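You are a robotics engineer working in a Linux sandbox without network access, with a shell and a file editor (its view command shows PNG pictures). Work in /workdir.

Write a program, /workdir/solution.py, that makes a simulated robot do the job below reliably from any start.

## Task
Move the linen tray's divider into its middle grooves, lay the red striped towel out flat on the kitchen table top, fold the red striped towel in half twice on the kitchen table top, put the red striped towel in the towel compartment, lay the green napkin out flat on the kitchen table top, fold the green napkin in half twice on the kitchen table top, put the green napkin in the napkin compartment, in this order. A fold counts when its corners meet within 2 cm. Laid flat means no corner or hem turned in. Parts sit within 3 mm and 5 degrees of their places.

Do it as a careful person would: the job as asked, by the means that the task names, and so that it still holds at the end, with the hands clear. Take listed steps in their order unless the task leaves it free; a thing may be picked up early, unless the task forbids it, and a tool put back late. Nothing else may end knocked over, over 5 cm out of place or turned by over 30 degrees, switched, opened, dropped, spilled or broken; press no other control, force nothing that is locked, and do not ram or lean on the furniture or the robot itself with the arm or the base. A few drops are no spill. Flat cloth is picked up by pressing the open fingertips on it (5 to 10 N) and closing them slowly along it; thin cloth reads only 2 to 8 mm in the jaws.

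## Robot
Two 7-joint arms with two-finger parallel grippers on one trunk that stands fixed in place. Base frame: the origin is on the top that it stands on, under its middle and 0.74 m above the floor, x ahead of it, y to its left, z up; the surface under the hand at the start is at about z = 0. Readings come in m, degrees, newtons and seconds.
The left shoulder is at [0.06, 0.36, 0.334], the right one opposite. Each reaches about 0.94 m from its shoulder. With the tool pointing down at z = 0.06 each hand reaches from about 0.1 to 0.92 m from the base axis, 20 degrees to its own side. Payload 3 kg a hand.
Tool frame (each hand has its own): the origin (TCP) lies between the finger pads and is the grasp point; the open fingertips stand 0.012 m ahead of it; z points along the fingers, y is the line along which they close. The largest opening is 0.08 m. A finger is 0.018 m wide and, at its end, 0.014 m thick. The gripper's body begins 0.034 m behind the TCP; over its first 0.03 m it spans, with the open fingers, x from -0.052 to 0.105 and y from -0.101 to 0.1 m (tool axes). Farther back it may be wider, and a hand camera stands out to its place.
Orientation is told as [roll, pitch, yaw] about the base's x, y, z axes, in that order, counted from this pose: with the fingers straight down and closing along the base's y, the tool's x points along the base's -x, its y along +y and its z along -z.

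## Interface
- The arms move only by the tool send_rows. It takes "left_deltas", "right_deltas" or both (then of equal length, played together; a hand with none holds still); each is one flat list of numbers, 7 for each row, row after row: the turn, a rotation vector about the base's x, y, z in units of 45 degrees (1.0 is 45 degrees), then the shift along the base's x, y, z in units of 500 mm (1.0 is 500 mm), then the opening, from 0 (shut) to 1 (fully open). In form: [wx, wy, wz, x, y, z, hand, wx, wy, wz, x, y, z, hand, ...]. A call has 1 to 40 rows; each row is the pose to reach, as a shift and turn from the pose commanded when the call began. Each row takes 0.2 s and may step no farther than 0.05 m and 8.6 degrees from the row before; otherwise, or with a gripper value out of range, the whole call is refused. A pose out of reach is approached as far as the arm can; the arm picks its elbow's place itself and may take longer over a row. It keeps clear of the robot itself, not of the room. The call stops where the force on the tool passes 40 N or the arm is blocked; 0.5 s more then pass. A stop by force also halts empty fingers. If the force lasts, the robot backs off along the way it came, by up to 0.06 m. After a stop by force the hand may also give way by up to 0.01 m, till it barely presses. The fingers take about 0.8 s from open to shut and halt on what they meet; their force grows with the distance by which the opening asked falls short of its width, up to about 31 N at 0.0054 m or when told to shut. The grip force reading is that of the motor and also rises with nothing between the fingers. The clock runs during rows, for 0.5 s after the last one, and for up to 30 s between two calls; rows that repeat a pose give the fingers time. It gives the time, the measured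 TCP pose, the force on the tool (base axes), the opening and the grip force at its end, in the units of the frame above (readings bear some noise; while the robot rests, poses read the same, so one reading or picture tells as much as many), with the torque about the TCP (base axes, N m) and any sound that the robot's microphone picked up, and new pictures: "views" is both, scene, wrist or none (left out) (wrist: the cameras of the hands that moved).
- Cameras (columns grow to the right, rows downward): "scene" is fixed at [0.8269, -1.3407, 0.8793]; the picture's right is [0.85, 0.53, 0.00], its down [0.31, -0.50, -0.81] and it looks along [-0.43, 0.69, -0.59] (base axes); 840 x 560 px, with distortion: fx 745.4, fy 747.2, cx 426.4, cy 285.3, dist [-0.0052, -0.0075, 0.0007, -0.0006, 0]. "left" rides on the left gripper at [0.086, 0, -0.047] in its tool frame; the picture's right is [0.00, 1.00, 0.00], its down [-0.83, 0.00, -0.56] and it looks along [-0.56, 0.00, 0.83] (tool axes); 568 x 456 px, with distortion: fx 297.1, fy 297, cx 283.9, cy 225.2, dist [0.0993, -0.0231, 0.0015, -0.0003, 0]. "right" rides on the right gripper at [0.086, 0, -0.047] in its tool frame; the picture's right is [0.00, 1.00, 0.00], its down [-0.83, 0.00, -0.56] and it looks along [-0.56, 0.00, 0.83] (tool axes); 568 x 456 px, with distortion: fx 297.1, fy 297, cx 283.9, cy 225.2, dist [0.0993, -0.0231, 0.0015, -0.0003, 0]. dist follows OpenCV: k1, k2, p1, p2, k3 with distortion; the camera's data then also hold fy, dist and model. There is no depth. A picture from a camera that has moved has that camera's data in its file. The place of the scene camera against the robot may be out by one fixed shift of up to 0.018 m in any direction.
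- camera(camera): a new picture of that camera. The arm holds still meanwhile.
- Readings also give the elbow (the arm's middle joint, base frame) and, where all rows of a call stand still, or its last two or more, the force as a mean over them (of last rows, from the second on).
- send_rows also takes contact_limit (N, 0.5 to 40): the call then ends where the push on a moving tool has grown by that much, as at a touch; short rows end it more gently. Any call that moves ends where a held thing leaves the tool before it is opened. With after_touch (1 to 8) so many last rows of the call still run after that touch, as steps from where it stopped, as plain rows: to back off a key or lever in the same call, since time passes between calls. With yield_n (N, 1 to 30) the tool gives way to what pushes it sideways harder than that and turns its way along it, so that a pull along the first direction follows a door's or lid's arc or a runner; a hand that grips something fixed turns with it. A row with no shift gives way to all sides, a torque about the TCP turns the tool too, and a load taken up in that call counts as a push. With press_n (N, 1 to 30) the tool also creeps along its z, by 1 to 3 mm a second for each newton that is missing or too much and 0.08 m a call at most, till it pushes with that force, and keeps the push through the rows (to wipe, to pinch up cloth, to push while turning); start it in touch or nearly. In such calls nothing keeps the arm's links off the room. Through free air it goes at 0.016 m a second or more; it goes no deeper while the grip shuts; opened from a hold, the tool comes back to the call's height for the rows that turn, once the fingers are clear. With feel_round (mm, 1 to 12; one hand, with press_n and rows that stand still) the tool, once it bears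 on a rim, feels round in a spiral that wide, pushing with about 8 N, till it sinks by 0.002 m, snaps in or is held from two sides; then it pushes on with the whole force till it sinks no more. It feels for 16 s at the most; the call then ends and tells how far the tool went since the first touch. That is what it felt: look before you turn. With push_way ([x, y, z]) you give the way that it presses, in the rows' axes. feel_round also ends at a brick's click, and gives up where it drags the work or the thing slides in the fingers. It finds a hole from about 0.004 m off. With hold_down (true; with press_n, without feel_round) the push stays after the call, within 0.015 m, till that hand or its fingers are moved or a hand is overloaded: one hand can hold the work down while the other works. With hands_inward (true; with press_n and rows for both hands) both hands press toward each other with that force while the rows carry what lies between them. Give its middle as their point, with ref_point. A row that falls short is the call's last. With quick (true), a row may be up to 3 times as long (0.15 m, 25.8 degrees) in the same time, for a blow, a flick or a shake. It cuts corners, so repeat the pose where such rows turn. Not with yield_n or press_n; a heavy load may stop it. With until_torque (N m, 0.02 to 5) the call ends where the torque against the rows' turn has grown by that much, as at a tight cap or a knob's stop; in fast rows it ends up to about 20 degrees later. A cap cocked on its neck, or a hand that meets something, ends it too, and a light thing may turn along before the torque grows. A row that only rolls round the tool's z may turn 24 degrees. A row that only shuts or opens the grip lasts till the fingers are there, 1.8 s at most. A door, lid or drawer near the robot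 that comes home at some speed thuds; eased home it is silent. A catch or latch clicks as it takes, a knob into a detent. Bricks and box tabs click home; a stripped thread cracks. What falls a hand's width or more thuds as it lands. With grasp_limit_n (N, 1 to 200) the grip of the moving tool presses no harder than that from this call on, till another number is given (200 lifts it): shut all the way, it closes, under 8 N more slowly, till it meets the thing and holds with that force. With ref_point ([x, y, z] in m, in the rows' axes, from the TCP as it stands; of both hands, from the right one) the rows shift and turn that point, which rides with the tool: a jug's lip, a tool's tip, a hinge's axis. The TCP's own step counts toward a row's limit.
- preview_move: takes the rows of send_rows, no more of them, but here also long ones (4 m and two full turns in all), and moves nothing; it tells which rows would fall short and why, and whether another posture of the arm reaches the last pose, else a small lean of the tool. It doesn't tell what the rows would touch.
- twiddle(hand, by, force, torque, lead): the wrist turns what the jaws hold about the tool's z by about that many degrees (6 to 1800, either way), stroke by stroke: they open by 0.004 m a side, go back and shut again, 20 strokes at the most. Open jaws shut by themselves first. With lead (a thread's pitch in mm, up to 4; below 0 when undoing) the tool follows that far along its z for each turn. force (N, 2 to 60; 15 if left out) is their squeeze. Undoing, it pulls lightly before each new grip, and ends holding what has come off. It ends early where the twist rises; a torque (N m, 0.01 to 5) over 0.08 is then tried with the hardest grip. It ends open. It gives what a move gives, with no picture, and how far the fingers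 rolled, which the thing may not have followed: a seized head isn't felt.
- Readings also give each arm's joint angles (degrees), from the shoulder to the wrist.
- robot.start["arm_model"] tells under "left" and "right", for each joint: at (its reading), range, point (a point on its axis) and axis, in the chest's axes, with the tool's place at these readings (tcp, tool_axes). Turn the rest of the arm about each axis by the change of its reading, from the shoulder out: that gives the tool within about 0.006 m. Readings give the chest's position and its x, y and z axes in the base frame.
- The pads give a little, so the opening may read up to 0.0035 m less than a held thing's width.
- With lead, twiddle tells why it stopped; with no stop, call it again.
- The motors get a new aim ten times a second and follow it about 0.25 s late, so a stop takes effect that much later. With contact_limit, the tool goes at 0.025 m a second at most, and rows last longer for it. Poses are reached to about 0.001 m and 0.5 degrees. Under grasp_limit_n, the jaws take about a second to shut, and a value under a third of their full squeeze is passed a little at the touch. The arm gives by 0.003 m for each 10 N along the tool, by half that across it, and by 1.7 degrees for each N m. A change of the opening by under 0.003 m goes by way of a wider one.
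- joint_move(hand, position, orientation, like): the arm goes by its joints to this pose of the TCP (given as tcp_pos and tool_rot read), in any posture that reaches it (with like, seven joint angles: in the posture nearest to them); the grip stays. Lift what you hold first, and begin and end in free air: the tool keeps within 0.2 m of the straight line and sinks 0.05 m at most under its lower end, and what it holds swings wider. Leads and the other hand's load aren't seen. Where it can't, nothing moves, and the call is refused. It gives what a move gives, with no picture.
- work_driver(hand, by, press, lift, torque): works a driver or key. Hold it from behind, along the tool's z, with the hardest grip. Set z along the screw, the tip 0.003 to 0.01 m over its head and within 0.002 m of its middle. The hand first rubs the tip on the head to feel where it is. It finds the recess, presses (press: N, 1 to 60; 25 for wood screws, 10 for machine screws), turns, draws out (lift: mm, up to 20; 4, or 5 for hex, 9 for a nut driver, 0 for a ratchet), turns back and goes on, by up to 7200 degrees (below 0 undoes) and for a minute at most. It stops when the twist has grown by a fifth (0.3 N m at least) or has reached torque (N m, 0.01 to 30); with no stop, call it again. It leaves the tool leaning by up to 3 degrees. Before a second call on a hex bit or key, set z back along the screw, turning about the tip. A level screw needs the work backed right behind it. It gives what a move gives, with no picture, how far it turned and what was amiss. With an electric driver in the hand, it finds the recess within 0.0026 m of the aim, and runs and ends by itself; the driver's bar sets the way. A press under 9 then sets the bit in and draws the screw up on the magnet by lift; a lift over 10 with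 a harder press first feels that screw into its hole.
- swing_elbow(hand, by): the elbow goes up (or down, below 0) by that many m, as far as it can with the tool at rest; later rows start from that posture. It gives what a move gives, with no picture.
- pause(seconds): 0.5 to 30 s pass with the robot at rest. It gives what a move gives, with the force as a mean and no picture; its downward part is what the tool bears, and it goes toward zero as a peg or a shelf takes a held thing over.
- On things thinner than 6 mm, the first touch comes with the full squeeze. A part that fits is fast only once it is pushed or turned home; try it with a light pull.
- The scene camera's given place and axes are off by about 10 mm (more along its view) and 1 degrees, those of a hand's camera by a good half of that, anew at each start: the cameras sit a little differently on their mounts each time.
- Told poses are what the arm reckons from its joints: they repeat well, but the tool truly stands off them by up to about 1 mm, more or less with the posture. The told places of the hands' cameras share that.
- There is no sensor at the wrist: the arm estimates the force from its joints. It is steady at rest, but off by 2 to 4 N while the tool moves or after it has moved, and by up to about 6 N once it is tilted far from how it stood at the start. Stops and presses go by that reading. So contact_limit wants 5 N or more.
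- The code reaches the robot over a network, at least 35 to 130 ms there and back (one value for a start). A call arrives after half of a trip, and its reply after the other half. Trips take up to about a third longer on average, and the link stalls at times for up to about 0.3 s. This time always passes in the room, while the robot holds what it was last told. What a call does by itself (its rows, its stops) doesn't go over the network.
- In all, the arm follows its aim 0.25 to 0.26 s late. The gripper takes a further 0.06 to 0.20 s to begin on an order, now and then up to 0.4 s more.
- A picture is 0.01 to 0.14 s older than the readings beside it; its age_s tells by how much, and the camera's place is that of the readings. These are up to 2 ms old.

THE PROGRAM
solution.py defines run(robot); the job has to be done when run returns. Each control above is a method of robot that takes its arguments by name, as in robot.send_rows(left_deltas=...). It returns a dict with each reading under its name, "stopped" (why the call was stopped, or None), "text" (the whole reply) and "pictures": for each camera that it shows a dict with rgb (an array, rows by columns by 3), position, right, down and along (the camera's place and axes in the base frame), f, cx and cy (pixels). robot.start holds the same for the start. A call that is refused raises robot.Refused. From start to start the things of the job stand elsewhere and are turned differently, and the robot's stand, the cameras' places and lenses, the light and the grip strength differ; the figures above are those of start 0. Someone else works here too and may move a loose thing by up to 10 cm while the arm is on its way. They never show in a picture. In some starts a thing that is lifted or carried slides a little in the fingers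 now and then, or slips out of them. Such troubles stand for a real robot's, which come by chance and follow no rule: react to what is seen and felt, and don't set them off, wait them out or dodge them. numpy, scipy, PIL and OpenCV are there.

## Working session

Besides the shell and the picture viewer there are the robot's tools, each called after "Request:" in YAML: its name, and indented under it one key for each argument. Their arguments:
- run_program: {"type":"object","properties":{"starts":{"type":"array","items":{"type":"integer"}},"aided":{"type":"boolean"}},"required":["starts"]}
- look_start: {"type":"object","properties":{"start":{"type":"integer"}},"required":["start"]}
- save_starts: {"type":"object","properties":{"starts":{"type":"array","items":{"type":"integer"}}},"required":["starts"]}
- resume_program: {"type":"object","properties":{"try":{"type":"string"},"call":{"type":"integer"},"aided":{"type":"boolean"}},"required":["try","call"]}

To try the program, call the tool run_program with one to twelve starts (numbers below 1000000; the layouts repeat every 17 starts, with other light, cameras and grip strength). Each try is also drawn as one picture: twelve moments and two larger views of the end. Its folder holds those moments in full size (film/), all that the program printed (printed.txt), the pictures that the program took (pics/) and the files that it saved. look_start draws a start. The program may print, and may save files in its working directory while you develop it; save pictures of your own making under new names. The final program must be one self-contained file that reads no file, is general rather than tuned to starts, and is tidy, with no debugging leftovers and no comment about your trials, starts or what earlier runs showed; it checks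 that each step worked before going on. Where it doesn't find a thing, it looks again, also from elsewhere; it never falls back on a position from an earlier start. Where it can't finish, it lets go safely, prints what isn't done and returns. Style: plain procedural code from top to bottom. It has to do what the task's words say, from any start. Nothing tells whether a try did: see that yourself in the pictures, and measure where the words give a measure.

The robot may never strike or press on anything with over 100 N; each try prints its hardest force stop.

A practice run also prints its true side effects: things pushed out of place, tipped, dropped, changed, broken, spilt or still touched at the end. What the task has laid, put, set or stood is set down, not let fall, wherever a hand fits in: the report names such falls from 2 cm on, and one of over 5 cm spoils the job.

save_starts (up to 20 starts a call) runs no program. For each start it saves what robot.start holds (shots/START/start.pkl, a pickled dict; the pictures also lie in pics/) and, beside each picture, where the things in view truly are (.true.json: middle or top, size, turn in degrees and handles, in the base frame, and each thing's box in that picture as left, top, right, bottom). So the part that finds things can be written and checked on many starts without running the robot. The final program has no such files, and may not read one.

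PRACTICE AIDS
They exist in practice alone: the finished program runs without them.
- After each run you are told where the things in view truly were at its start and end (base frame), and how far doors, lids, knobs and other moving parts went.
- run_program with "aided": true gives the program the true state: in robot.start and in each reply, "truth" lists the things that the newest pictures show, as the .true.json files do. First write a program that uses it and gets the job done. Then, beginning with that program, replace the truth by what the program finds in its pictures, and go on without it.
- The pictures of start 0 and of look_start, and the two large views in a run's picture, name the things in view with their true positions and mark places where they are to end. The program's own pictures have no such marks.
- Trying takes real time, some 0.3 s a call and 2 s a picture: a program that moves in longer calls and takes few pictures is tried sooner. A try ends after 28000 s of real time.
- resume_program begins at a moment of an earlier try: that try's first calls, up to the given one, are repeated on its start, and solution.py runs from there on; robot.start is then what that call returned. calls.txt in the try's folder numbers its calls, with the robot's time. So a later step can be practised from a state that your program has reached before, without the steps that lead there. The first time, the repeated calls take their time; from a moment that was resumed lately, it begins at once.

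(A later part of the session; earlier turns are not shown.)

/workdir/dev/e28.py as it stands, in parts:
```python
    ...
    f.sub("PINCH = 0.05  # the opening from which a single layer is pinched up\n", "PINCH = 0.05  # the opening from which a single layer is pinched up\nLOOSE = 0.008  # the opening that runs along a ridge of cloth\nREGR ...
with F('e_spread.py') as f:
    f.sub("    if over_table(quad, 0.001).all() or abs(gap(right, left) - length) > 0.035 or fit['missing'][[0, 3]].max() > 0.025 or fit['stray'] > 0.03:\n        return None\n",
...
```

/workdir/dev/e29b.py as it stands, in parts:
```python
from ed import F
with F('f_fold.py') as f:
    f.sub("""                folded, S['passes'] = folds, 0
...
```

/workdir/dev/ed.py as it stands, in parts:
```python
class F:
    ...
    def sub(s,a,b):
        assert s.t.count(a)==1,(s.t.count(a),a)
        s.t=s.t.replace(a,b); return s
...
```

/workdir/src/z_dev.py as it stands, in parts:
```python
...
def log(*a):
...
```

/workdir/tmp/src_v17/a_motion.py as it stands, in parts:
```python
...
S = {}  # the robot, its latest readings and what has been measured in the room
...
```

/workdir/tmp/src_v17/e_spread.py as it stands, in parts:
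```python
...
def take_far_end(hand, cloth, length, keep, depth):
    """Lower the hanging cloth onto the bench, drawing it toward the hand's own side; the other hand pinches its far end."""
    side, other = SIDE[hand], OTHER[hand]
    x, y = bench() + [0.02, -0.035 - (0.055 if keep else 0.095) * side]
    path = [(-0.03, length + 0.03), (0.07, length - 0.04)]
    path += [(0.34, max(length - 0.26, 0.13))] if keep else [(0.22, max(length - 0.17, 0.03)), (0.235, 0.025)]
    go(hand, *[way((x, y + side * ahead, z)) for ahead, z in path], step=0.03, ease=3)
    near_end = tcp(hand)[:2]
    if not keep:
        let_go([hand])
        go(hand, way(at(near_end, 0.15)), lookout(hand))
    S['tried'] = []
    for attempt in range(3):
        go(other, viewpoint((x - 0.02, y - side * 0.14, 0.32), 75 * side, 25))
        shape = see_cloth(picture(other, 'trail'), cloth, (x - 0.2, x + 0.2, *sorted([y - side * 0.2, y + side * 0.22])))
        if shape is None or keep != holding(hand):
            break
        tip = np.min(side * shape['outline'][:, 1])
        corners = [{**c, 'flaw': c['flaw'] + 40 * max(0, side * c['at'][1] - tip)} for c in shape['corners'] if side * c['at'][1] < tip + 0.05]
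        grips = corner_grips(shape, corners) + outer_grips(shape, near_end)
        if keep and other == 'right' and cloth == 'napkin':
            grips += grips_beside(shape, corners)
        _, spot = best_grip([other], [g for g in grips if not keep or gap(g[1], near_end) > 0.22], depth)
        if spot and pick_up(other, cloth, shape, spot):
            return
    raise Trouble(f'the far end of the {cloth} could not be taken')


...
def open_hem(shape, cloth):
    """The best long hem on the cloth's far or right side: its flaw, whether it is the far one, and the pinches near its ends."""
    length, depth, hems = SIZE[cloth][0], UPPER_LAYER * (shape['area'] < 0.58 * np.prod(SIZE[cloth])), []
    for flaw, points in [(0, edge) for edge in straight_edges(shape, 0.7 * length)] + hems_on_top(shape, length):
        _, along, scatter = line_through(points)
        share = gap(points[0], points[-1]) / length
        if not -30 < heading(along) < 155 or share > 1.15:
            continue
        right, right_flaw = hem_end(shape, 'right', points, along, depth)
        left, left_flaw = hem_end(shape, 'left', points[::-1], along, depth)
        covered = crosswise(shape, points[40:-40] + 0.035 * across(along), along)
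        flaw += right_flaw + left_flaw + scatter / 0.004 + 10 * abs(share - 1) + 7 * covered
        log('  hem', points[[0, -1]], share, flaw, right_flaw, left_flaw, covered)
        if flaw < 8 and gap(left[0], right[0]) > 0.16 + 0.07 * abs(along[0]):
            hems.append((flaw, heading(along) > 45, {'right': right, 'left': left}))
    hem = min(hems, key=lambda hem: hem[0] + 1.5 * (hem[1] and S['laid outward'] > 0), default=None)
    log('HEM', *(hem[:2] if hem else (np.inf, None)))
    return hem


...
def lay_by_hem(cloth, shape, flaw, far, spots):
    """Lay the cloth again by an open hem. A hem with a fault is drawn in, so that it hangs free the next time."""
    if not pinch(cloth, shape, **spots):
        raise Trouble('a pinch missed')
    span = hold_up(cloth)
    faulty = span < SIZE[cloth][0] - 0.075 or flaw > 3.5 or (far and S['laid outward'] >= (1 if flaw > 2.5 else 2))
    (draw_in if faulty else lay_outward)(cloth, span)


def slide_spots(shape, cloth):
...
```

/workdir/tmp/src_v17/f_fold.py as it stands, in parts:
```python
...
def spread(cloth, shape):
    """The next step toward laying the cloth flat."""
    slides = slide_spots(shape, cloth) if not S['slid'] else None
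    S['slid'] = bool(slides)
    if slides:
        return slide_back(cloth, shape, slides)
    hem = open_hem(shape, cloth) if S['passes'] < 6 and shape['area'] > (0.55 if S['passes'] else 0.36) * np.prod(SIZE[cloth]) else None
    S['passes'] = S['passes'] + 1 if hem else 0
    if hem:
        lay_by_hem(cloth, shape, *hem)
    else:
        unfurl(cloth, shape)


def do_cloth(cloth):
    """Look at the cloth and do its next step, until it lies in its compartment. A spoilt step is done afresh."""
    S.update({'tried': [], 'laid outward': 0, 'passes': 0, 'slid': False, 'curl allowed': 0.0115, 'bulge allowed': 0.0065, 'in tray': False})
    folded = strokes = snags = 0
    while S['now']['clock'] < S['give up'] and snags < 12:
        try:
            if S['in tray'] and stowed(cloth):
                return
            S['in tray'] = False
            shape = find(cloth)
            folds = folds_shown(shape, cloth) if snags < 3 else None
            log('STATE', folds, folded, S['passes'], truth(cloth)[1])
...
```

View /workdir/tmp/m.jpg

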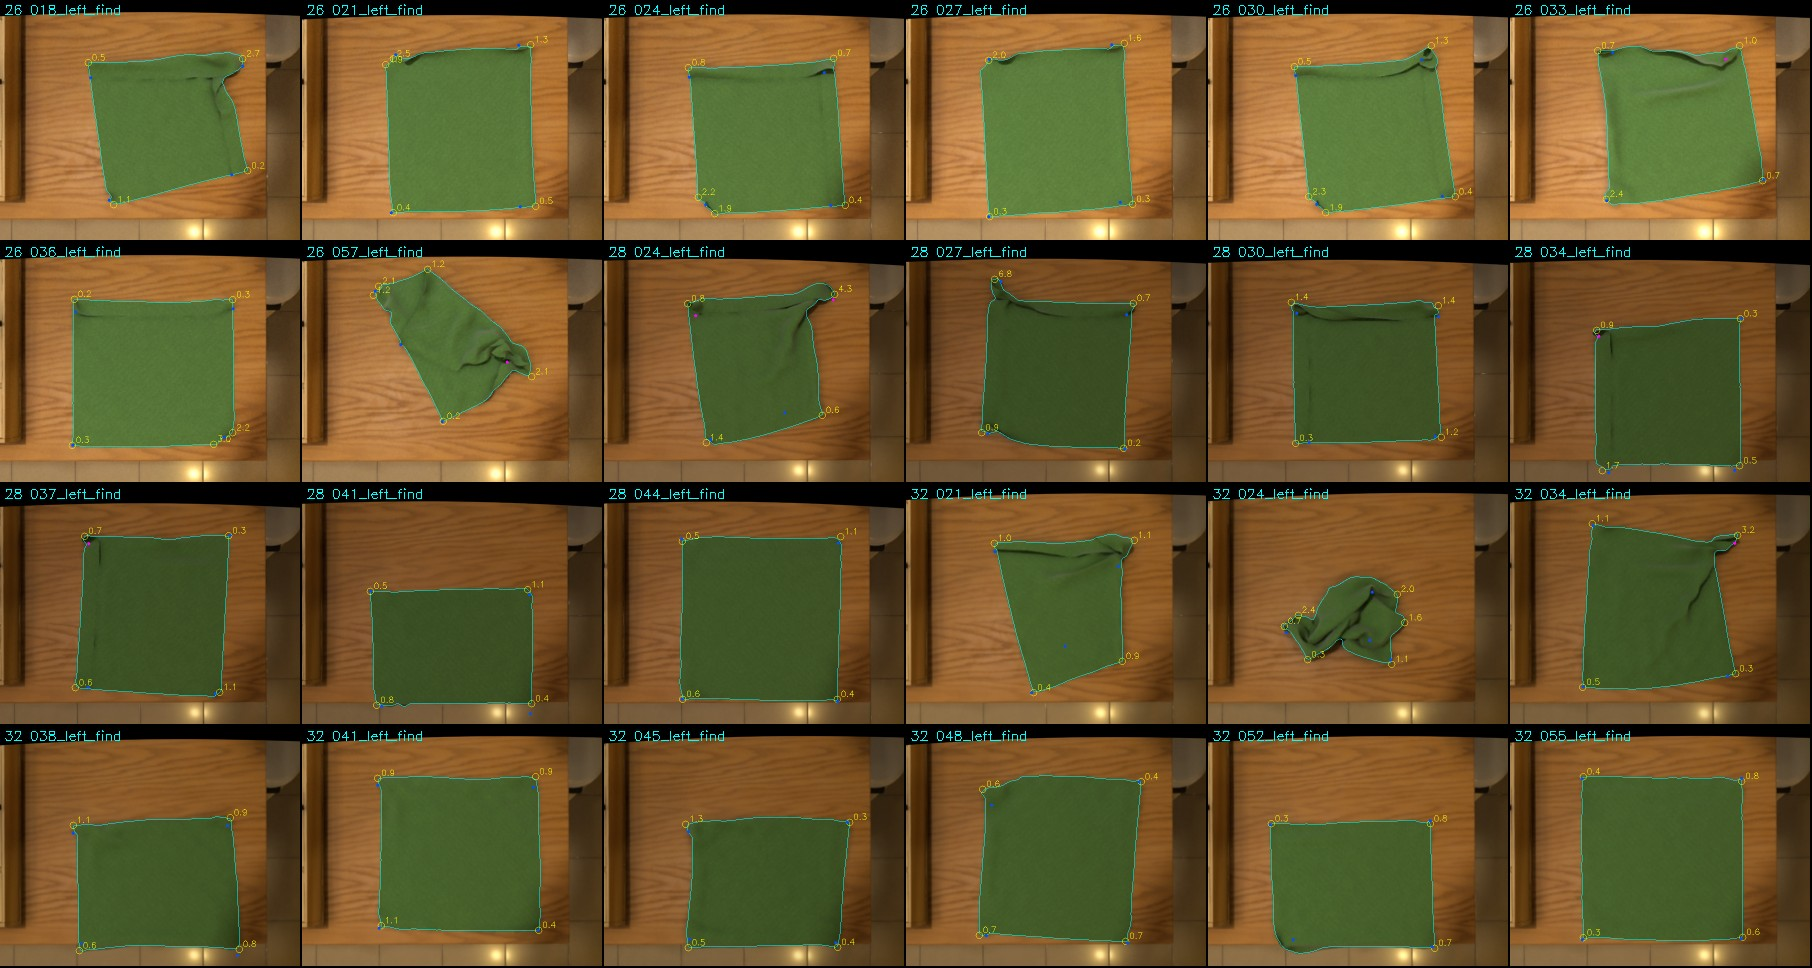

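```bash
cd /workdir; python3 - <<'EOF'
import re,glob
for d in sorted(glob.glob('runs/02[5678]_start*')):
    out=[];cloth=None;hems=[];cur=None
    for l in open(d+'/log.txt'):
        if 'CLOTH' in l: out.append(l.split()[-1][:3].upper())
        m=re.search(r'STATE (\S+) (\d) (\d) (\S+)',l)
        if m:
            if cur: out.append(cur); cur=None
            hems=[]
            if m.group(1)=='0' and (not out or out[-1]!='FLAT'): out.append('FLAT')
        m=re.search(r'  hem (\[\[.*\]\]) (\S+) (\S+)',l)
        if m:
            p=eval(m.group(1)); far=abs(p[1][1]-p[0][1])>abs(p[1][0]-p[0][0]); hems.append((far,float(m.group(3))))
        m=re.search(r'HEM (\S+) (\S+)',l)
        if m:
            if m.group(2)=='None': out.append('U')
            else:
                f=m.group(2)=='True'; o=min([x for a,x in hems if a!=f] or [99])
                cur=f"{'F' if f else 'R'}{float(m.group(1)):.1f}/{min(o,99):.1f}"
        m=re.search(r'TAUT (\S+)',l)
        if m and cur: cur=cur.split(':')[0]+f":{float(m.group(1))*1000:.0f}"
        if ' OUT ' in l and cur: cur+='o'
    if sum(':' in x for x in out)>2: print(d[5:],' '.join(out))
EOF
```

```text
Traceback (most recent call last):
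  File "<stdin>", line 4, in <module>
FileNotFoundError: [Errno 2] No such file or directory: 'runs/025_start1/log.txt'
```

```bash
cd /workdir; cat > dev/p1.py <<'EOF'
import re,glob,sys
for d in sorted(glob.glob(f'/workdir/runs/{sys.argv[1]}_start*/log.txt')):
    out=[];cloth=None;hems=[];cur=None
    for l in open(d):
        if 'CLOTH' in l: out.append(l.split()[-1][:3].upper())
        m=re.search(r'STATE (\S+) (\d) (\d) (\S+)',l)
        if m:
            if cur: out.append(cur); cur=None
            hems=[]
            if m.group(1)=='0' and (not out or out[-1]!='FLAT'): out.append('FLAT')
        m=re.search(r'  hem (\[\[.*\]\]) (\S+) (\S+)',l)
        if m:
            p=eval(m.group(1)); far=abs(p[1][1]-p[0][1])>abs(p[1][0]-p[0][0]); hems.append((far,float(m.group(3))))
        m=re.search(r'HEM (\S+) (\S+)',l)
        if m:
            if m.group(2)=='None': out.append('U')
            else:
                f=m.group(2)=='True'; o=min([x for a,x in hems if a!=f] or [99])
                cur=f"{'F' if f else 'R'}{float(m.group(1)):.1f}/{min(o,99):.1f}"
        m=re.search(r'TAUT (\S+)',l)
        if m and cur: cur=cur.split(':')[0]+f":{float(m.group(1))*1000:.0f}"
        if ' OUT ' in l and cur: cur+='o'
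    if sum(':' in x for x in out)>int(sys.argv[2]): print(d[14:-8],' '.join(out).replace('/99.0',''))
EOF
python3 dev/p1.py '02[45678]' 0
```

```text
026_start0 TOW F1.7:406o FLAT NAP
026_start10 TOW F4.1:400 FLAT NAP FLAT
026_start11 NAP F1.4/2.7:286o FLAT
026_start2 TOW R4.2:319 F3.8:335 F3.0:337 F1.7:392o FLAT NAP
026_start3 NAP U U F2.0/4.2:290o F1.6/3.8:287o
026_start4 TOW R5.4:354 F1.5:385o FLAT NAP F1.0/2.9:291o
026_start5 NAP F1.2/3.9:286o R1.4/1.4:292o F1.6/3.4:285 F2.0/2.5:278o FLAT TOW
026_start6 TOW F4.4 FLAT NAP R3.2:262o U
026_start7 NAP U F1.4/3.1:289o R2.6/3.2:277o FLAT R2.1:298o F3.4:292
026_start8 TOW FLAT U F2.8:406o FLAT
026_start9 NAP F0.8/2.2:289o FLAT R2.3:273o F1.4/2.2:292o FLAT
027_start0 TOW F1.3:402o FLAT NAP F1.8/2.0:286o
027_start1 NAP R4.7:269 F5.2/5.0:196 R2.0:276o FLAT
027_start10 TOW FLAT NAP F1.8/2.4:293o FLAT
027_start11 NAP U F6.9/6.4 F2.2/4.0:292o FLAT R2.7:282o
027_start12 NAP F1.2/3.2:289o FLAT R3.5:296o F2.7/3.7:274o FLAT
027_start13 NAP FLAT F4.1/6.4:238 R2.9/3.4:264o R1.5
027_start15 NAP F1.6/2.5:286o FLAT
027_start16 NAP R3.4:255o F1.2/2.0:289o FLAT TOW
027_start3 NAP R3.1:270o FLAT TOW U F3.1:395o
027_start6 TOW R5.6 F1.3:408o FLAT U
027_start7 NAP R4.5:251 F2.1/4.3:290o R2.1/3.8:279o FLAT TOW
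028_start18 NAP F1.4/2.7:293o FLAT
028_start19 NAP F1.1/2.4:286o FLAT TOW
028_start20 NAP F1.8/2.7:283o FLAT R1.3/1.5:293o FLAT
028_start21 NAP F2.3/2.3:290o FLAT TOW
028_start22 NAP R1.3/2.5:270o FLAT
028_start25 NAP F1.7/3.6:293o FLAT TOW
028_start26 NAP F2.9/3.2:253 F2.4/3.4:252 F4.3/4.9:210 F2.0/3.3:248 R4.6:258 F3.7/4.2:267
028_start28 NAP R3.9/5.6:253 F3.6/4.1:266 F3.0/3.3:253o R2.2/3.3:268o FLAT
028_start30 NAP R3.5 F5.6/5.8 F5.6/5.6:332 R2.3/2.3:277o FLAT R1.3/1.6:292o
028_start31 NAP F2.0/3.1:290o FLAT
028_start32 NAP R2.2:332 R1.9/2.5:291o R3.1/2.0:270o R2.9/2.5:259o FLAT
028_start33 NAP F2.2/3.2:294o FLAT
```

```bash
cd /workdir/dev; cat > e29d.py <<'EOF'
from ed import F
with F('e_spread.py') as f:
    f.sub("hem[0] + 1.5 * (hem[1] and S['laid outward'] > 0)", "hem[0] + 1.5 * (hem[1] and S['change hem'])")
    f.sub("""    (draw_in if faulty else lay_outward)(cloth, span)
""", """    (draw_in if faulty else lay_outward)(cloth, span)
    S['change hem'] = far or not faulty  # a fault that the pinches have clamped only falls out if another hem is taken
""")
    f.sub("""        S['tried'] = []
        if take_next_corner""", """        S['tried'], S['change hem'] = [], False
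        if take_next_corner""")
with F('f_fold.py') as f:
    f.sub("if S['passes'] < 6 and", "if S['passes'] < 8 and")
    f.sub("""    S.update({'tried': [], 'laid outward': 0, 'passes': 0, 'slid': False, 'curl allowed': 0.0115, 'bulge allowed': 0.0065, 'in tray': False})
""", """    S.update({'tried': [], 'laid outward': 0, 'change hem': False, 'passes': 0, 'slid': False, 'in tray': False,
              'curl allowed': 0.0115, 'bulge allowed': 0.0065})
""")
EOF
PYTHONPATH=. python3 e29d.py; cd ..; ./build.sh; cd dev; python3 mock.py; rm -rf ../tmp/src_v17; cp -r ../src ../tmp/src_v17
```

```text
1883 solution.py
10:167 smooth calls 8.0
3:536 smooth calls 8.0
9:209 0 calls 17.0
5:520 1 calls 30.0
5:562 2 calls 24.0
0:321 1 calls 30.0
0:370 2 calls 24.0
```

Request:
run_program:
  starts: [34,35,36,37,38,39,40,41,44,46,48,50]
  aided: true

```text
start 34: the program ran to its end; ended at 876 s after 448 calls; force stops 0; side effects: red towel is still touched; picture: runs/030_start34/film.png
truly, at the start (base frame, m): tray divider middle [0.243, -0.097, 0.045], turned 90.0 degrees; red striped towel middle [0.242, -0.696, 0.016], its own corners [[0.243, -0.768, 0.003], [0.321, -0.677, 0.001], [0.282, -0.594, 0.01], [0.106, -0.653, 0.002]], 27% lying open; towel compartment top [0.457, -0.097, 0.006], turned 90.0 degrees; green napkin middle [0.517, -0.743, 0.021], its own corners [[0.494, -0.744, 0.001], [0.532, -0.615, 0.001], [0.465, -0.693, 0.001], [0.52, -0.891, 0.002]], 24% lying open; napkin compartment top [0.249, -0.097, 0.006], turned 90.0 degrees; linen tray middle [0.353, -0.097, 0.028], turned 90.0 degrees
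truly, at the end (base frame, m): tray divider middle [0.353, -0.097, 0.045], turned 90.0 degrees; red striped towel middle [0.444, 0.298, 0.226], its own corners [[0.448, 0.51, 0.079], [0.449, 0.501, 0.35], [0.448, 0.094, 0.347], [0.458, 0.112, 0.086]], 16% lying open; kitchen table top top [0.198, -0.182, 0.0], turned 90.0 degrees; towel compartment top [0.457, -0.097, 0.006], turned 90.0 degrees; green napkin middle [0.517, -0.743, 0.021], its own corners [[0.494, -0.744, 0.001], [0.532, -0.615, 0.001], [0.465, -0.693, 0.001], [0.52, -0.891, 0.002]], 24% lying open; napkin compartment top [0.249, -0.097, 0.006], turned 90.0 degrees; linen tray middle [0.353, -0.097, 0.028], turned 90.0 degrees
Laying the towel out.
Laying the towel out.
Laying the towel out.
Laying the towel out.
Laying the towel out.
Laying the towel out.
Laying the towel out.
Laying the towel out.
Smoothing the towel.
Folding the towel: fold 1.
Folding the towel: fold 2.
That did not work: the fingers did not get both layers
Laying the towel out.
That did not work: out of reach
Laying the towel out.
Laying the towel out.
Laying the towel out.
That did not work: stopped in row 6 (left hand): the held thing left the tool; the commanded pose is now the measured one
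Laying the towel out.
Laying the towel out.

start 35: the program ran to its end; ended at 875 s after 436 calls; force stops 1, the hardest at 40 N; side effects: none; picture: runs/030_start35/film.png
truly, at the start (base frame, m): tray divider middle [0.243, -0.097, 0.045], turned 90.0 degrees; red striped towel middle [0.225, -0.643, 0.02], its own corners [[0.232, -0.697, 0.001], [0.302, -0.623, 0.001], [0.263, -0.549, 0.004], [0.102, -0.661, 0.001]], 26% lying open; towel compartment top [0.457, -0.097, 0.006], turned 90.0 degrees; green napkin middle [0.451, -0.733, 0.02], its own corners [[0.429, -0.718, 0.001], [0.467, -0.613, 0.001], [0.404, -0.693, 0.011], [0.468, -0.877, 0.001]], 18% lying open; napkin compartment top [0.249, -0.097, 0.006], turned 90.0 degrees; linen tray middle [0.353, -0.097, 0.028], turned 90.0 degrees
truly, at the end (base frame, m): tray divider middle [0.352, -0.097, 0.045], turned 90.0 degrees; red striped towel middle [0.506, 0.269, 0.005], its own corners [[0.57, 0.162, 0.001], [0.586, 0.169, 0.015], [0.583, 0.171, 0.007], [0.584, 0.172, 0.005]], 25% lying open; towel compartment top [0.456, -0.097, 0.006], turned 90.0 degrees; green napkin middle [0.253, -0.076, 0.009], its own corners [[0.319, -0.164, 0.007], [0.32, -0.163, 0.007], [0.313, -0.167, 0.007], [0.323, -0.153, 0.008]], 26% lying open; napkin compartment top [0.248, -0.097, 0.006], turned 90.0 degrees; linen tray middle [0.352, -0.097, 0.028], turned 90.0 degrees
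Laying the napkin out.
Laying the napkin out.
Laying the napkin out.
Laying the napkin out.
Laying the napkin out.
Smoothing the napkin.
Folding the napkin: fold 1.
Folding the napkin: fold 2.
Putting the napkin away.
Laying the towel out.
Laying the towel out.
That did not work: out of reach
Laying the towel out.
Smoothing the towel.
Folding the towel: fold 1.
Folding the towel: fold 2.
Stopped: too many tries with the towel

start 36: the program ran to its end; ended at 863 s after 417 calls; force stops 3, the hardest at 40 N; side effects: none; picture: runs/030_start36/film.png
truly, at the start (base frame, m): tray divider middle [0.243, -0.097, 0.045], turned 90.0 degrees; red striped towel middle [0.224, -0.733, 0.021], its own corners [[0.272, -0.824, 0.003], [0.265, -0.71, 0.002], [0.262, -0.61, 0.001], [0.102, -0.802, 0.001]], 27% lying open; towel compartment top [0.457, -0.097, 0.006], turned 90.0 degrees; green napkin middle [0.517, -0.711, 0.022], its own corners [[0.496, -0.722, 0.003], [0.533, -0.599, 0.001], [0.48, -0.676, 0.001], [0.491, -0.859, 0.002]], 24% lying open; napkin compartment top [0.249, -0.097, 0.006], turned 90.0 degrees; linen tray middle [0.353, -0.097, 0.028], turned 90.0 degrees
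truly, at the end (base frame, m): tray divider middle [0.354, -0.096, 0.045], turned 90.0 degrees; red striped towel middle [0.43, 0.273, 0.002], its own corners [[0.578, 0.083, 0.001], [0.276, 0.059, 0.001], [0.273, 0.485, 0.006], [0.587, 0.487, 0.001]], 97% lying open; kitchen table top top [0.198, -0.182, 0.0], turned 90.0 degrees; towel compartment top [0.458, -0.097, 0.006], turned 90.0 degrees; green napkin middle [0.517, -0.711, 0.022], its own corners [[0.496, -0.722, 0.003], [0.533, -0.599, 0.001], [0.48, -0.676, 0.001], [0.491, -0.859, 0.002]], 24% lying open; napkin compartment top [0.25, -0.097, 0.006], turned 90.0 degrees
Laying the towel out.
Laying the towel out.
Laying the towel out.
Smoothing the towel.
Folding the towel: fold 1.
Laying the towel out.
Laying the towel out.
Laying the towel out.
Laying the towel out.
That did not work: the cloth slipped out
Laying the towel out.
Laying the towel out.
Laying the towel out.
Laying the towel out.
Smoothing the towel.
Smoothing the towel.
Stopped: too many tries with the towel
Not done: the towel, the napkin.

start 37: the program ran to its end; ended at 877 s after 456 calls; force stops 2, the hardest at 40 N; side effects: red towel is still touched; picture: runs/030_start37/film.png
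truly, at the start (base frame, m): tray divider middle [0.243, -0.097, 0.045], turned 90.0 degrees; red striped towel middle [0.198, -0.708, 0.018], its own corners [[0.206, -0.763, 0.001], [0.273, -0.662, 0.001], [0.196, -0.601, 0.001], [0.033, -0.769, 0.002]], 30% lying open; towel compartment top [0.457, -0.097, 0.006], turned 90.0 degrees; green napkin middle [0.507, -0.746, 0.018], its own corners [[0.48, -0.727, 0.001], [0.501, -0.607, 0.001], [0.464, -0.699, 0.024], [0.555, -0.888, 0.003]], 21% lying open; napkin compartment top [0.249, -0.097, 0.006], turned 90.0 degrees; linen tray middle [0.353, -0.097, 0.028], turned 90.0 degrees
truly, at the end (base frame, m): tray divider middle [0.353, -0.097, 0.045], turned 90.0 degrees; red striped towel middle [0.462, 0.252, 0.413], its own corners [[0.488, 0.199, 0.339], [0.486, 0.247, 0.617], [0.531, 0.34, 0.334], [0.422, 0.194, 0.185]], 12% lying open; towel compartment top [0.457, -0.097, 0.006], turned 90.0 degrees; green napkin middle [0.255, -0.073, 0.009], its own corners [[0.32, -0.162, 0.008], [0.322, -0.158, 0.013], [0.318, -0.156, 0.02], [0.318, -0.159, 0.007]], 26% lying open; napkin compartment top [0.249, -0.097, 0.006], turned 90.0 degrees; linen tray middle [0.353, -0.097, 0.028], turned 90.0 degrees
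Laying the napkin out.
Laying the napkin out.
Laying the napkin out.
Smoothing the napkin.
Folding the napkin: fold 1.
Folding the napkin: fold 2.
Putting the napkin away.
Laying the towel out.
Laying the towel out.
Laying the towel out.
Smoothing the towel.
Folding the towel: fold 1.
Folding the towel: fold 2.
Putting the towel away.
Laying the towel out.
Laying the towel out.
Laying the towel out.

start 38: the program ran to its end; ended at 875 s after 455 calls; force stops 3, the hardest at 40 N; side effects: green napkin is still touched; picture: runs/030_start38/film.png
truly, at the start (base frame, m): tray divider middle [0.243, -0.097, 0.045], turned 90.0 degrees; red striped towel middle [0.161, -0.679, 0.021], its own corners [[0.186, -0.796, 0.011], [0.218, -0.662, 0.001], [0.224, -0.55, 0.001], [0.007, -0.657, 0.001]], 27% lying open; towel compartment top [0.457, -0.097, 0.006], turned 90.0 degrees; green napkin middle [0.46, -0.648, 0.025], its own corners [[0.423, -0.663, 0.001], [0.419, -0.552, 0.001], [0.415, -0.633, 0.049], [0.516, -0.65, 0.001]], 17% lying open; napkin compartment top [0.249, -0.097, 0.006], turned 90.0 degrees; linen tray middle [0.353, -0.097, 0.028], turned 90.0 degrees
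truly, at the end (base frame, m): tray divider middle [0.353, -0.096, 0.045], turned 90.0 degrees; red striped towel middle [0.161, -0.679, 0.021], its own corners [[0.186, -0.796, 0.011], [0.218, -0.662, 0.001], [0.224, -0.55, 0.001], [0.007, -0.657, 0.001]], 27% lying open; kitchen table top top [0.198, -0.182, 0.0], turned 90.0 degrees; towel compartment top [0.457, -0.097, 0.006], turned 90.0 degrees; green napkin middle [0.412, 0.313, 0.005], its own corners [[0.362, 0.459, 0.002], [0.504, 0.463, 0.031], [0.53, 0.162, 0.007], [0.353, 0.148, 0.001]], 65% lying open; napkin compartment top [0.249, -0.097, 0.006], turned 90.0 degrees; linen tray middle [0.353, -0.097, 0.028], turned 90.0 degrees
Laying the napkin out.
Laying the napkin out.
Laying the napkin out.
Laying the napkin out.
Smoothing the napkin.
Folding the napkin: fold 1.
Folding the napkin: fold 2.
Laying the napkin out.
Laying the napkin out.
Laying the napkin out.
Smoothing the napkin.
Folding the napkin: fold 1.
Laying the napkin out.
Laying the napkin out.
Laying the napkin out.

start 39: the program ran to its end; ended at 874 s after 460 calls; force stops 4, the hardest at 40 N; side effects: none; picture: runs/030_start39/film.png
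truly, at the start (base frame, m): tray divider middle [0.243, -0.097, 0.045], turned 90.0 degrees; red striped towel middle [0.226, -0.686, 0.02], its own corners [[0.218, -0.763, 0.001], [0.294, -0.673, 0.002], [0.276, -0.601, 0.001], [0.064, -0.698, 0.001]], 28% lying open; towel compartment top [0.457, -0.097, 0.006], turned 90.0 degrees; green napkin middle [0.497, -0.721, 0.023], its own corners [[0.471, -0.701, 0.001], [0.52, -0.604, 0.001], [0.446, -0.659, 0.001], [0.486, -0.852, 0.001]], 20% lying open; napkin compartment top [0.249, -0.097, 0.006], turned 90.0 degrees; linen tray middle [0.353, -0.097, 0.028], turned 90.0 degrees
truly, at the end (base frame, m): tray divider middle [0.352, -0.097, 0.045], turned 90.0 degrees; red striped towel middle [0.474, 0.266, 0.02], its own corners [[0.417, 0.361, 0.004], [0.525, 0.331, 0.001], [0.475, 0.344, 0.001], [0.405, 0.251, 0.033]], 22% lying open; towel compartment top [0.457, -0.097, 0.006], turned 90.0 degrees; green napkin middle [0.497, -0.721, 0.023], its own corners [[0.471, -0.701, 0.001], [0.52, -0.604, 0.001], [0.446, -0.659, 0.001], [0.486, -0.852, 0.001]], 20% lying open; napkin compartment top [0.249, -0.097, 0.006], turned 90.0 degrees
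Laying the towel out.
Laying the towel out.
Laying the towel out.
Laying the towel out.
Laying the towel out.
Laying the towel out.
Laying the towel out.
Laying the towel out.
Smoothing the towel.
Folding the towel: fold 1.
Folding the towel: fold 2.
Laying the towel out.
Smoothing the towel.
Folding the towel: fold 1.
Folding the towel: fold 2.
Putting the towel away.
Laying the towel out.
Stopped: too many tries with the towel
Not done: the towel, the napkin.

start 40: the program ran to its end; ended at 876 s after 473 calls; force stops 3, the hardest at 40 N; side effects: linen tray was pushed out of place; red towel is still touched; picture: runs/030_start40/film.png
truly, at the start (base frame, m): tray divider middle [0.243, -0.097, 0.045], turned 90.0 degrees; red striped towel middle [0.222, -0.716, 0.016], its own corners [[0.248, -0.799, 0.001], [0.307, -0.679, 0.001], [0.227, -0.609, 0.007], [0.049, -0.738, 0.003]], 30% lying open; towel compartment top [0.457, -0.097, 0.006], turned 90.0 degrees; green napkin middle [0.451, -0.733, 0.02], its own corners [[0.429, -0.718, 0.001], [0.467, -0.613, 0.001], [0.404, -0.693, 0.011], [0.468, -0.877, 0.001]], 18% lying open; napkin compartment top [0.249, -0.097, 0.006], turned 90.0 degrees; linen tray middle [0.353, -0.097, 0.028], turned 90.0 degrees
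truly, at the end (base frame, m): tray divider middle [0.461, -0.097, 0.045], turned 90.0 degrees; red striped towel middle [0.467, 0.198, 0.012], its own corners [[0.446, 0.296, 0.019], [0.443, 0.192, 0.003], [0.486, 0.328, 0.007], [0.486, 0.339, 0.004]], 24% lying open; kitchen table top top [0.198, -0.182, 0.0], turned 90.0 degrees; towel compartment top [0.565, -0.098, 0.006], turned 90.0 degrees; green napkin middle [0.366, -0.07, 0.009], its own corners [[0.437, -0.156, 0.011], [0.437, -0.153, 0.012], [0.432, -0.156, 0.008], [0.436, -0.153, 0.01]], 26% lying open; napkin compartment top [0.357, -0.097, 0.006], turned 90.0 degrees; linen tray middle [0.461, -0.098, 0.028], turned 90.0 degrees
Laying the napkin out.
Laying the napkin out.
Laying the napkin out.
Smoothing the napkin.
Folding the napkin: fold 1.
Folding the napkin: fold 2.
Putting the napkin away.
Laying the towel out.
Laying the towel out.
Laying the towel out.
Laying the towel out.
Smoothing the towel.
Folding the towel: fold 1.
Folding the towel: fold 2.
Putting the towel away.
Laying the towel out.
Laying the towel out.

start 41: the program ran to its end; ended at 878 s after 434 calls; force stops 6, the hardest at 40 N; side effects: red towel is still touched; picture: runs/030_start41/film.png
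truly, at the start (base frame, m): tray divider middle [0.243, -0.097, 0.045], turned 90.0 degrees; red striped towel middle [0.181, -0.701, 0.018], its own corners [[0.2, -0.785, 0.004], [0.24, -0.661, 0.001], [0.173, -0.59, 0.003], [0.014, -0.75, 0.001]], 30% lying open; towel compartment top [0.457, -0.097, 0.006], turned 90.0 degrees; green napkin middle [0.481, -0.708, 0.024], its own corners [[0.439, -0.716, 0.001], [0.438, -0.601, 0.001], [0.449, -0.694, 0.057], [0.508, -0.817, 0.001]], 17% lying open; napkin compartment top [0.249, -0.097, 0.006], turned 90.0 degrees; linen tray middle [0.353, -0.097, 0.028], turned 90.0 degrees
truly, at the end (base frame, m): tray divider middle [0.354, -0.096, 0.045], turned 90.0 degrees; red striped towel middle [0.341, 0.335, 0.007], its own corners [[0.237, 0.138, 0.04], [0.476, 0.183, 0.013], [0.384, 0.558, 0.017], [0.452, 0.351, 0.001]], 50% lying open; kitchen table top top [0.198, -0.182, 0.0], turned 90.0 degrees; towel compartment top [0.457, -0.097, 0.006], turned 90.0 degrees; green napkin middle [0.255, -0.075, 0.009], its own corners [[0.323, -0.163, 0.015], [0.324, -0.16, 0.015], [0.32, -0.162, 0.009], [0.309, -0.145, 0.007]], 26% lying open; napkin compartment top [0.249, -0.097, 0.006], turned 90.0 degrees; linen tray middle [0.353, -0.097, 0.028], turned 90.0 degrees
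Laying the napkin out.
Laying the napkin out.
That did not work: a pinch missed
Laying the napkin out.
Smoothing the napkin.
Smoothing the napkin.
Laying the napkin out.
Laying the napkin out.
Smoothing the napkin.
Smoothing the napkin.
Laying the napkin out.
Laying the napkin out.
Smoothing the napkin.
Smoothing the napkin.
Folding the napkin: fold 1.
Folding the napkin: fold 2.
Putting the napkin away.
Laying the towel out.

start 44: the program ran to its end; ended at 876 s after 454 calls; force stops 5, the hardest at 40 N; side effects: red towel is still touched; picture: runs/030_start44/film.png
truly, at the start (base frame, m): tray divider middle [0.243, -0.097, 0.045], turned 90.0 degrees; red striped towel middle [0.195, -0.642, 0.02], its own corners [[0.23, -0.735, 0.008], [0.247, -0.613, 0.001], [0.199, -0.528, 0.002], [0.029, -0.683, 0.002]], 30% lying open; towel compartment top [0.457, -0.097, 0.006], turned 90.0 degrees; green napkin middle [0.489, -0.682, 0.028], its own corners [[0.454, -0.665, 0.001], [0.514, -0.572, 0.001], [0.465, -0.617, 0.025], [0.543, -0.79, 0.006]], 17% lying open; napkin compartment top [0.249, -0.097, 0.006], turned 90.0 degrees; linen tray middle [0.353, -0.097, 0.028], turned 90.0 degrees
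truly, at the end (base frame, m): tray divider middle [0.353, -0.097, 0.045], turned 90.0 degrees; red striped towel middle [0.45, 0.284, 0.003], its own corners [[0.61, 0.188, 0.001], [0.296, 0.193, 0.001], [0.286, 0.192, 0.006], [0.6, 0.184, 0.004]], 48% lying open; towel compartment top [0.457, -0.097, 0.006], turned 90.0 degrees; green napkin middle [0.489, -0.682, 0.028], its own corners [[0.454, -0.665, 0.001], [0.514, -0.572, 0.001], [0.465, -0.617, 0.025], [0.543, -0.79, 0.006]], 17% lying open; napkin compartment top [0.249, -0.097, 0.006], turned 90.0 degrees; linen tray middle [0.353, -0.097, 0.028], turned 90.0 degrees
Laying the towel out.
Smoothing the towel.
Folding the towel: fold 1.
Folding the towel: fold 2.
Putting the towel away.
Laying the towel out.
Laying the towel out.
Laying the towel out.
Laying the towel out.
Laying the towel out.
Laying the towel out.
Smoothing the towel.
Folding the towel: fold 1.
Folding the towel: fold 2.

start 46: the program ran to its end; ended at 877 s after 445 calls; force stops 0; side effects: green napkin is still touched; picture: runs/030_start46/film.png
truly, at the start (base frame, m): tray divider middle [0.243, -0.097, 0.045], turned 90.0 degrees; red striped towel middle [0.158, -0.699, 0.02], its own corners [[0.164, -0.791, 0.001], [0.216, -0.682, 0.002], [0.209, -0.582, 0.001], [0.056, -0.74, 0.018]], 21% lying open; towel compartment top [0.457, -0.097, 0.006], turned 90.0 degrees; green napkin middle [0.477, -0.712, 0.028], its own corners [[0.445, -0.703, 0.001], [0.521, -0.611, 0.001], [0.467, -0.635, 0.018], [0.506, -0.817, 0.003]], 16% lying open; napkin compartment top [0.249, -0.097, 0.006], turned 90.0 degrees; linen tray middle [0.353, -0.097, 0.028], turned 90.0 degrees
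truly, at the end (base frame, m): tray divider middle [0.352, -0.097, 0.045], turned 90.0 degrees; red striped towel middle [0.158, -0.699, 0.02], its own corners [[0.164, -0.791, 0.001], [0.216, -0.682, 0.002], [0.209, -0.582, 0.001], [0.056, -0.74, 0.018]], 21% lying open; towel compartment top [0.456, -0.097, 0.006], turned 90.0 degrees; green napkin middle [0.504, 0.321, -0.002], its own corners [[0.351, 0.475, 0.003], [0.366, 0.171, 0.007], [0.611, 0.149, -0.029], [0.603, 0.464, -0.061]], 80% lying open; napkin compartment top [0.248, -0.097, 0.006], turned 90.0 degrees; linen tray middle [0.352, -0.097, 0.028], turned 90.0 degrees
Laying the napkin out.
Laying the napkin out.
Laying the napkin out.
Laying the napkin out.
Laying the napkin out.
Laying the napkin out.
Smoothing the napkin.
Folding the napkin: fold 1.
Folding the napkin: fold 2.
Laying the napkin out.
Laying the napkin out.

start 48: the program ran to its end; ended at 876 s after 440 calls; force stops 5, the hardest at 40 N; side effects: green napkin is still touched; picture: runs/030_start48/film.png
truly, at the start (base frame, m): tray divider middle [0.243, -0.097, 0.045], turned 90.0 degrees; red striped towel middle [0.229, -0.708, 0.019], its own corners [[0.245, -0.783, 0.003], [0.282, -0.679, 0.001], [0.243, -0.59, 0.013], [0.078, -0.747, 0.001]], 26% lying open; towel compartment top [0.457, -0.097, 0.006], turned 90.0 degrees; green napkin middle [0.485, -0.74, 0.017], its own corners [[0.461, -0.726, 0.001], [0.511, -0.619, 0.001], [0.439, -0.685, 0.013], [0.51, -0.881, 0.001]], 25% lying open; napkin compartment top [0.249, -0.097, 0.006], turned 90.0 degrees; linen tray middle [0.353, -0.097, 0.028], turned 90.0 degrees
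truly, at the end (base frame, m): tray divider middle [0.353, -0.097, 0.045], turned 90.0 degrees; red striped towel middle [0.456, -0.105, 0.01], its own corners [[0.531, -0.205, 0.014], [0.529, -0.21, 0.008], [0.522, -0.215, 0.007], [0.53, -0.208, 0.016]], 26% lying open; towel compartment top [0.457, -0.097, 0.006], turned 90.0 degrees; green napkin middle [0.653, 0.261, 0.043], its own corners [[0.666, 0.05, 0.09], [0.663, 0.251, -0.115], [0.659, 0.406, 0.095], [0.633, 0.259, -0.014]], 13% lying open; napkin compartment top [0.249, -0.097, 0.006], turned 90.0 degrees; linen tray middle [0.353, -0.097, 0.028], turned 90.0 degrees
Laying the towel out.
Laying the towel out.
That did not work: a pinch missed
Laying the towel out.
Laying the towel out.
Smoothing the towel.
Folding the towel: fold 1.
Folding the towel: fold 2.
Putting the towel away.
Laying the napkin out.
Laying the napkin out.

start 50: the program ran to its end; ended at 872 s after 441 calls; force stops 0; side effects: none; picture: runs/030_start50/film.png
truly, at the start (base frame, m): tray divider middle [0.243, -0.097, 0.045], turned 90.0 degrees; red striped towel middle [0.228, -0.671, 0.02], its own corners [[0.231, -0.745, 0.001], [0.315, -0.65, 0.001], [0.254, -0.585, 0.003], [0.086, -0.632, 0.003]], 24% lying open; towel compartment top [0.457, -0.097, 0.006], turned 90.0 degrees; green napkin middle [0.451, -0.733, 0.02], its own corners [[0.429, -0.718, 0.001], [0.467, -0.613, 0.001], [0.404, -0.693, 0.011], [0.468, -0.877, 0.001]], 18% lying open; napkin compartment top [0.249, -0.097, 0.006], turned 90.0 degrees; linen tray middle [0.353, -0.097, 0.028], turned 90.0 degrees
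truly, at the end (base frame, m): tray divider middle [0.354, -0.097, 0.045], turned 90.0 degrees; red striped towel middle [0.425, 0.264, 0.002], its own corners [[0.272, 0.48, 0.008], [0.584, 0.478, 0.001], [0.578, 0.046, 0.001], [0.301, 0.108, 0.009]], 96% lying open; towel compartment top [0.457, -0.097, 0.006], turned 90.0 degrees; green napkin middle [0.255, -0.077, 0.009], its own corners [[0.315, -0.167, 0.007], [0.324, -0.156, 0.018], [0.324, -0.163, 0.008], [0.323, -0.163, 0.007]], 27% lying open
Laying the napkin out.
Laying the napkin out.
Laying the napkin out.
Smoothing the napkin.
Folding the napkin: fold 1.
Folding the napkin: fold 2.
Putting the napkin away.
Laying the towel out.
Laying the towel out.
Laying the towel out.
Laying the towel out.
Laying the towel out.
Laying the towel out.
Laying the towel out.
Laying the towel out.
Stopped: too many tries with the towel
Not done: the towel.
```

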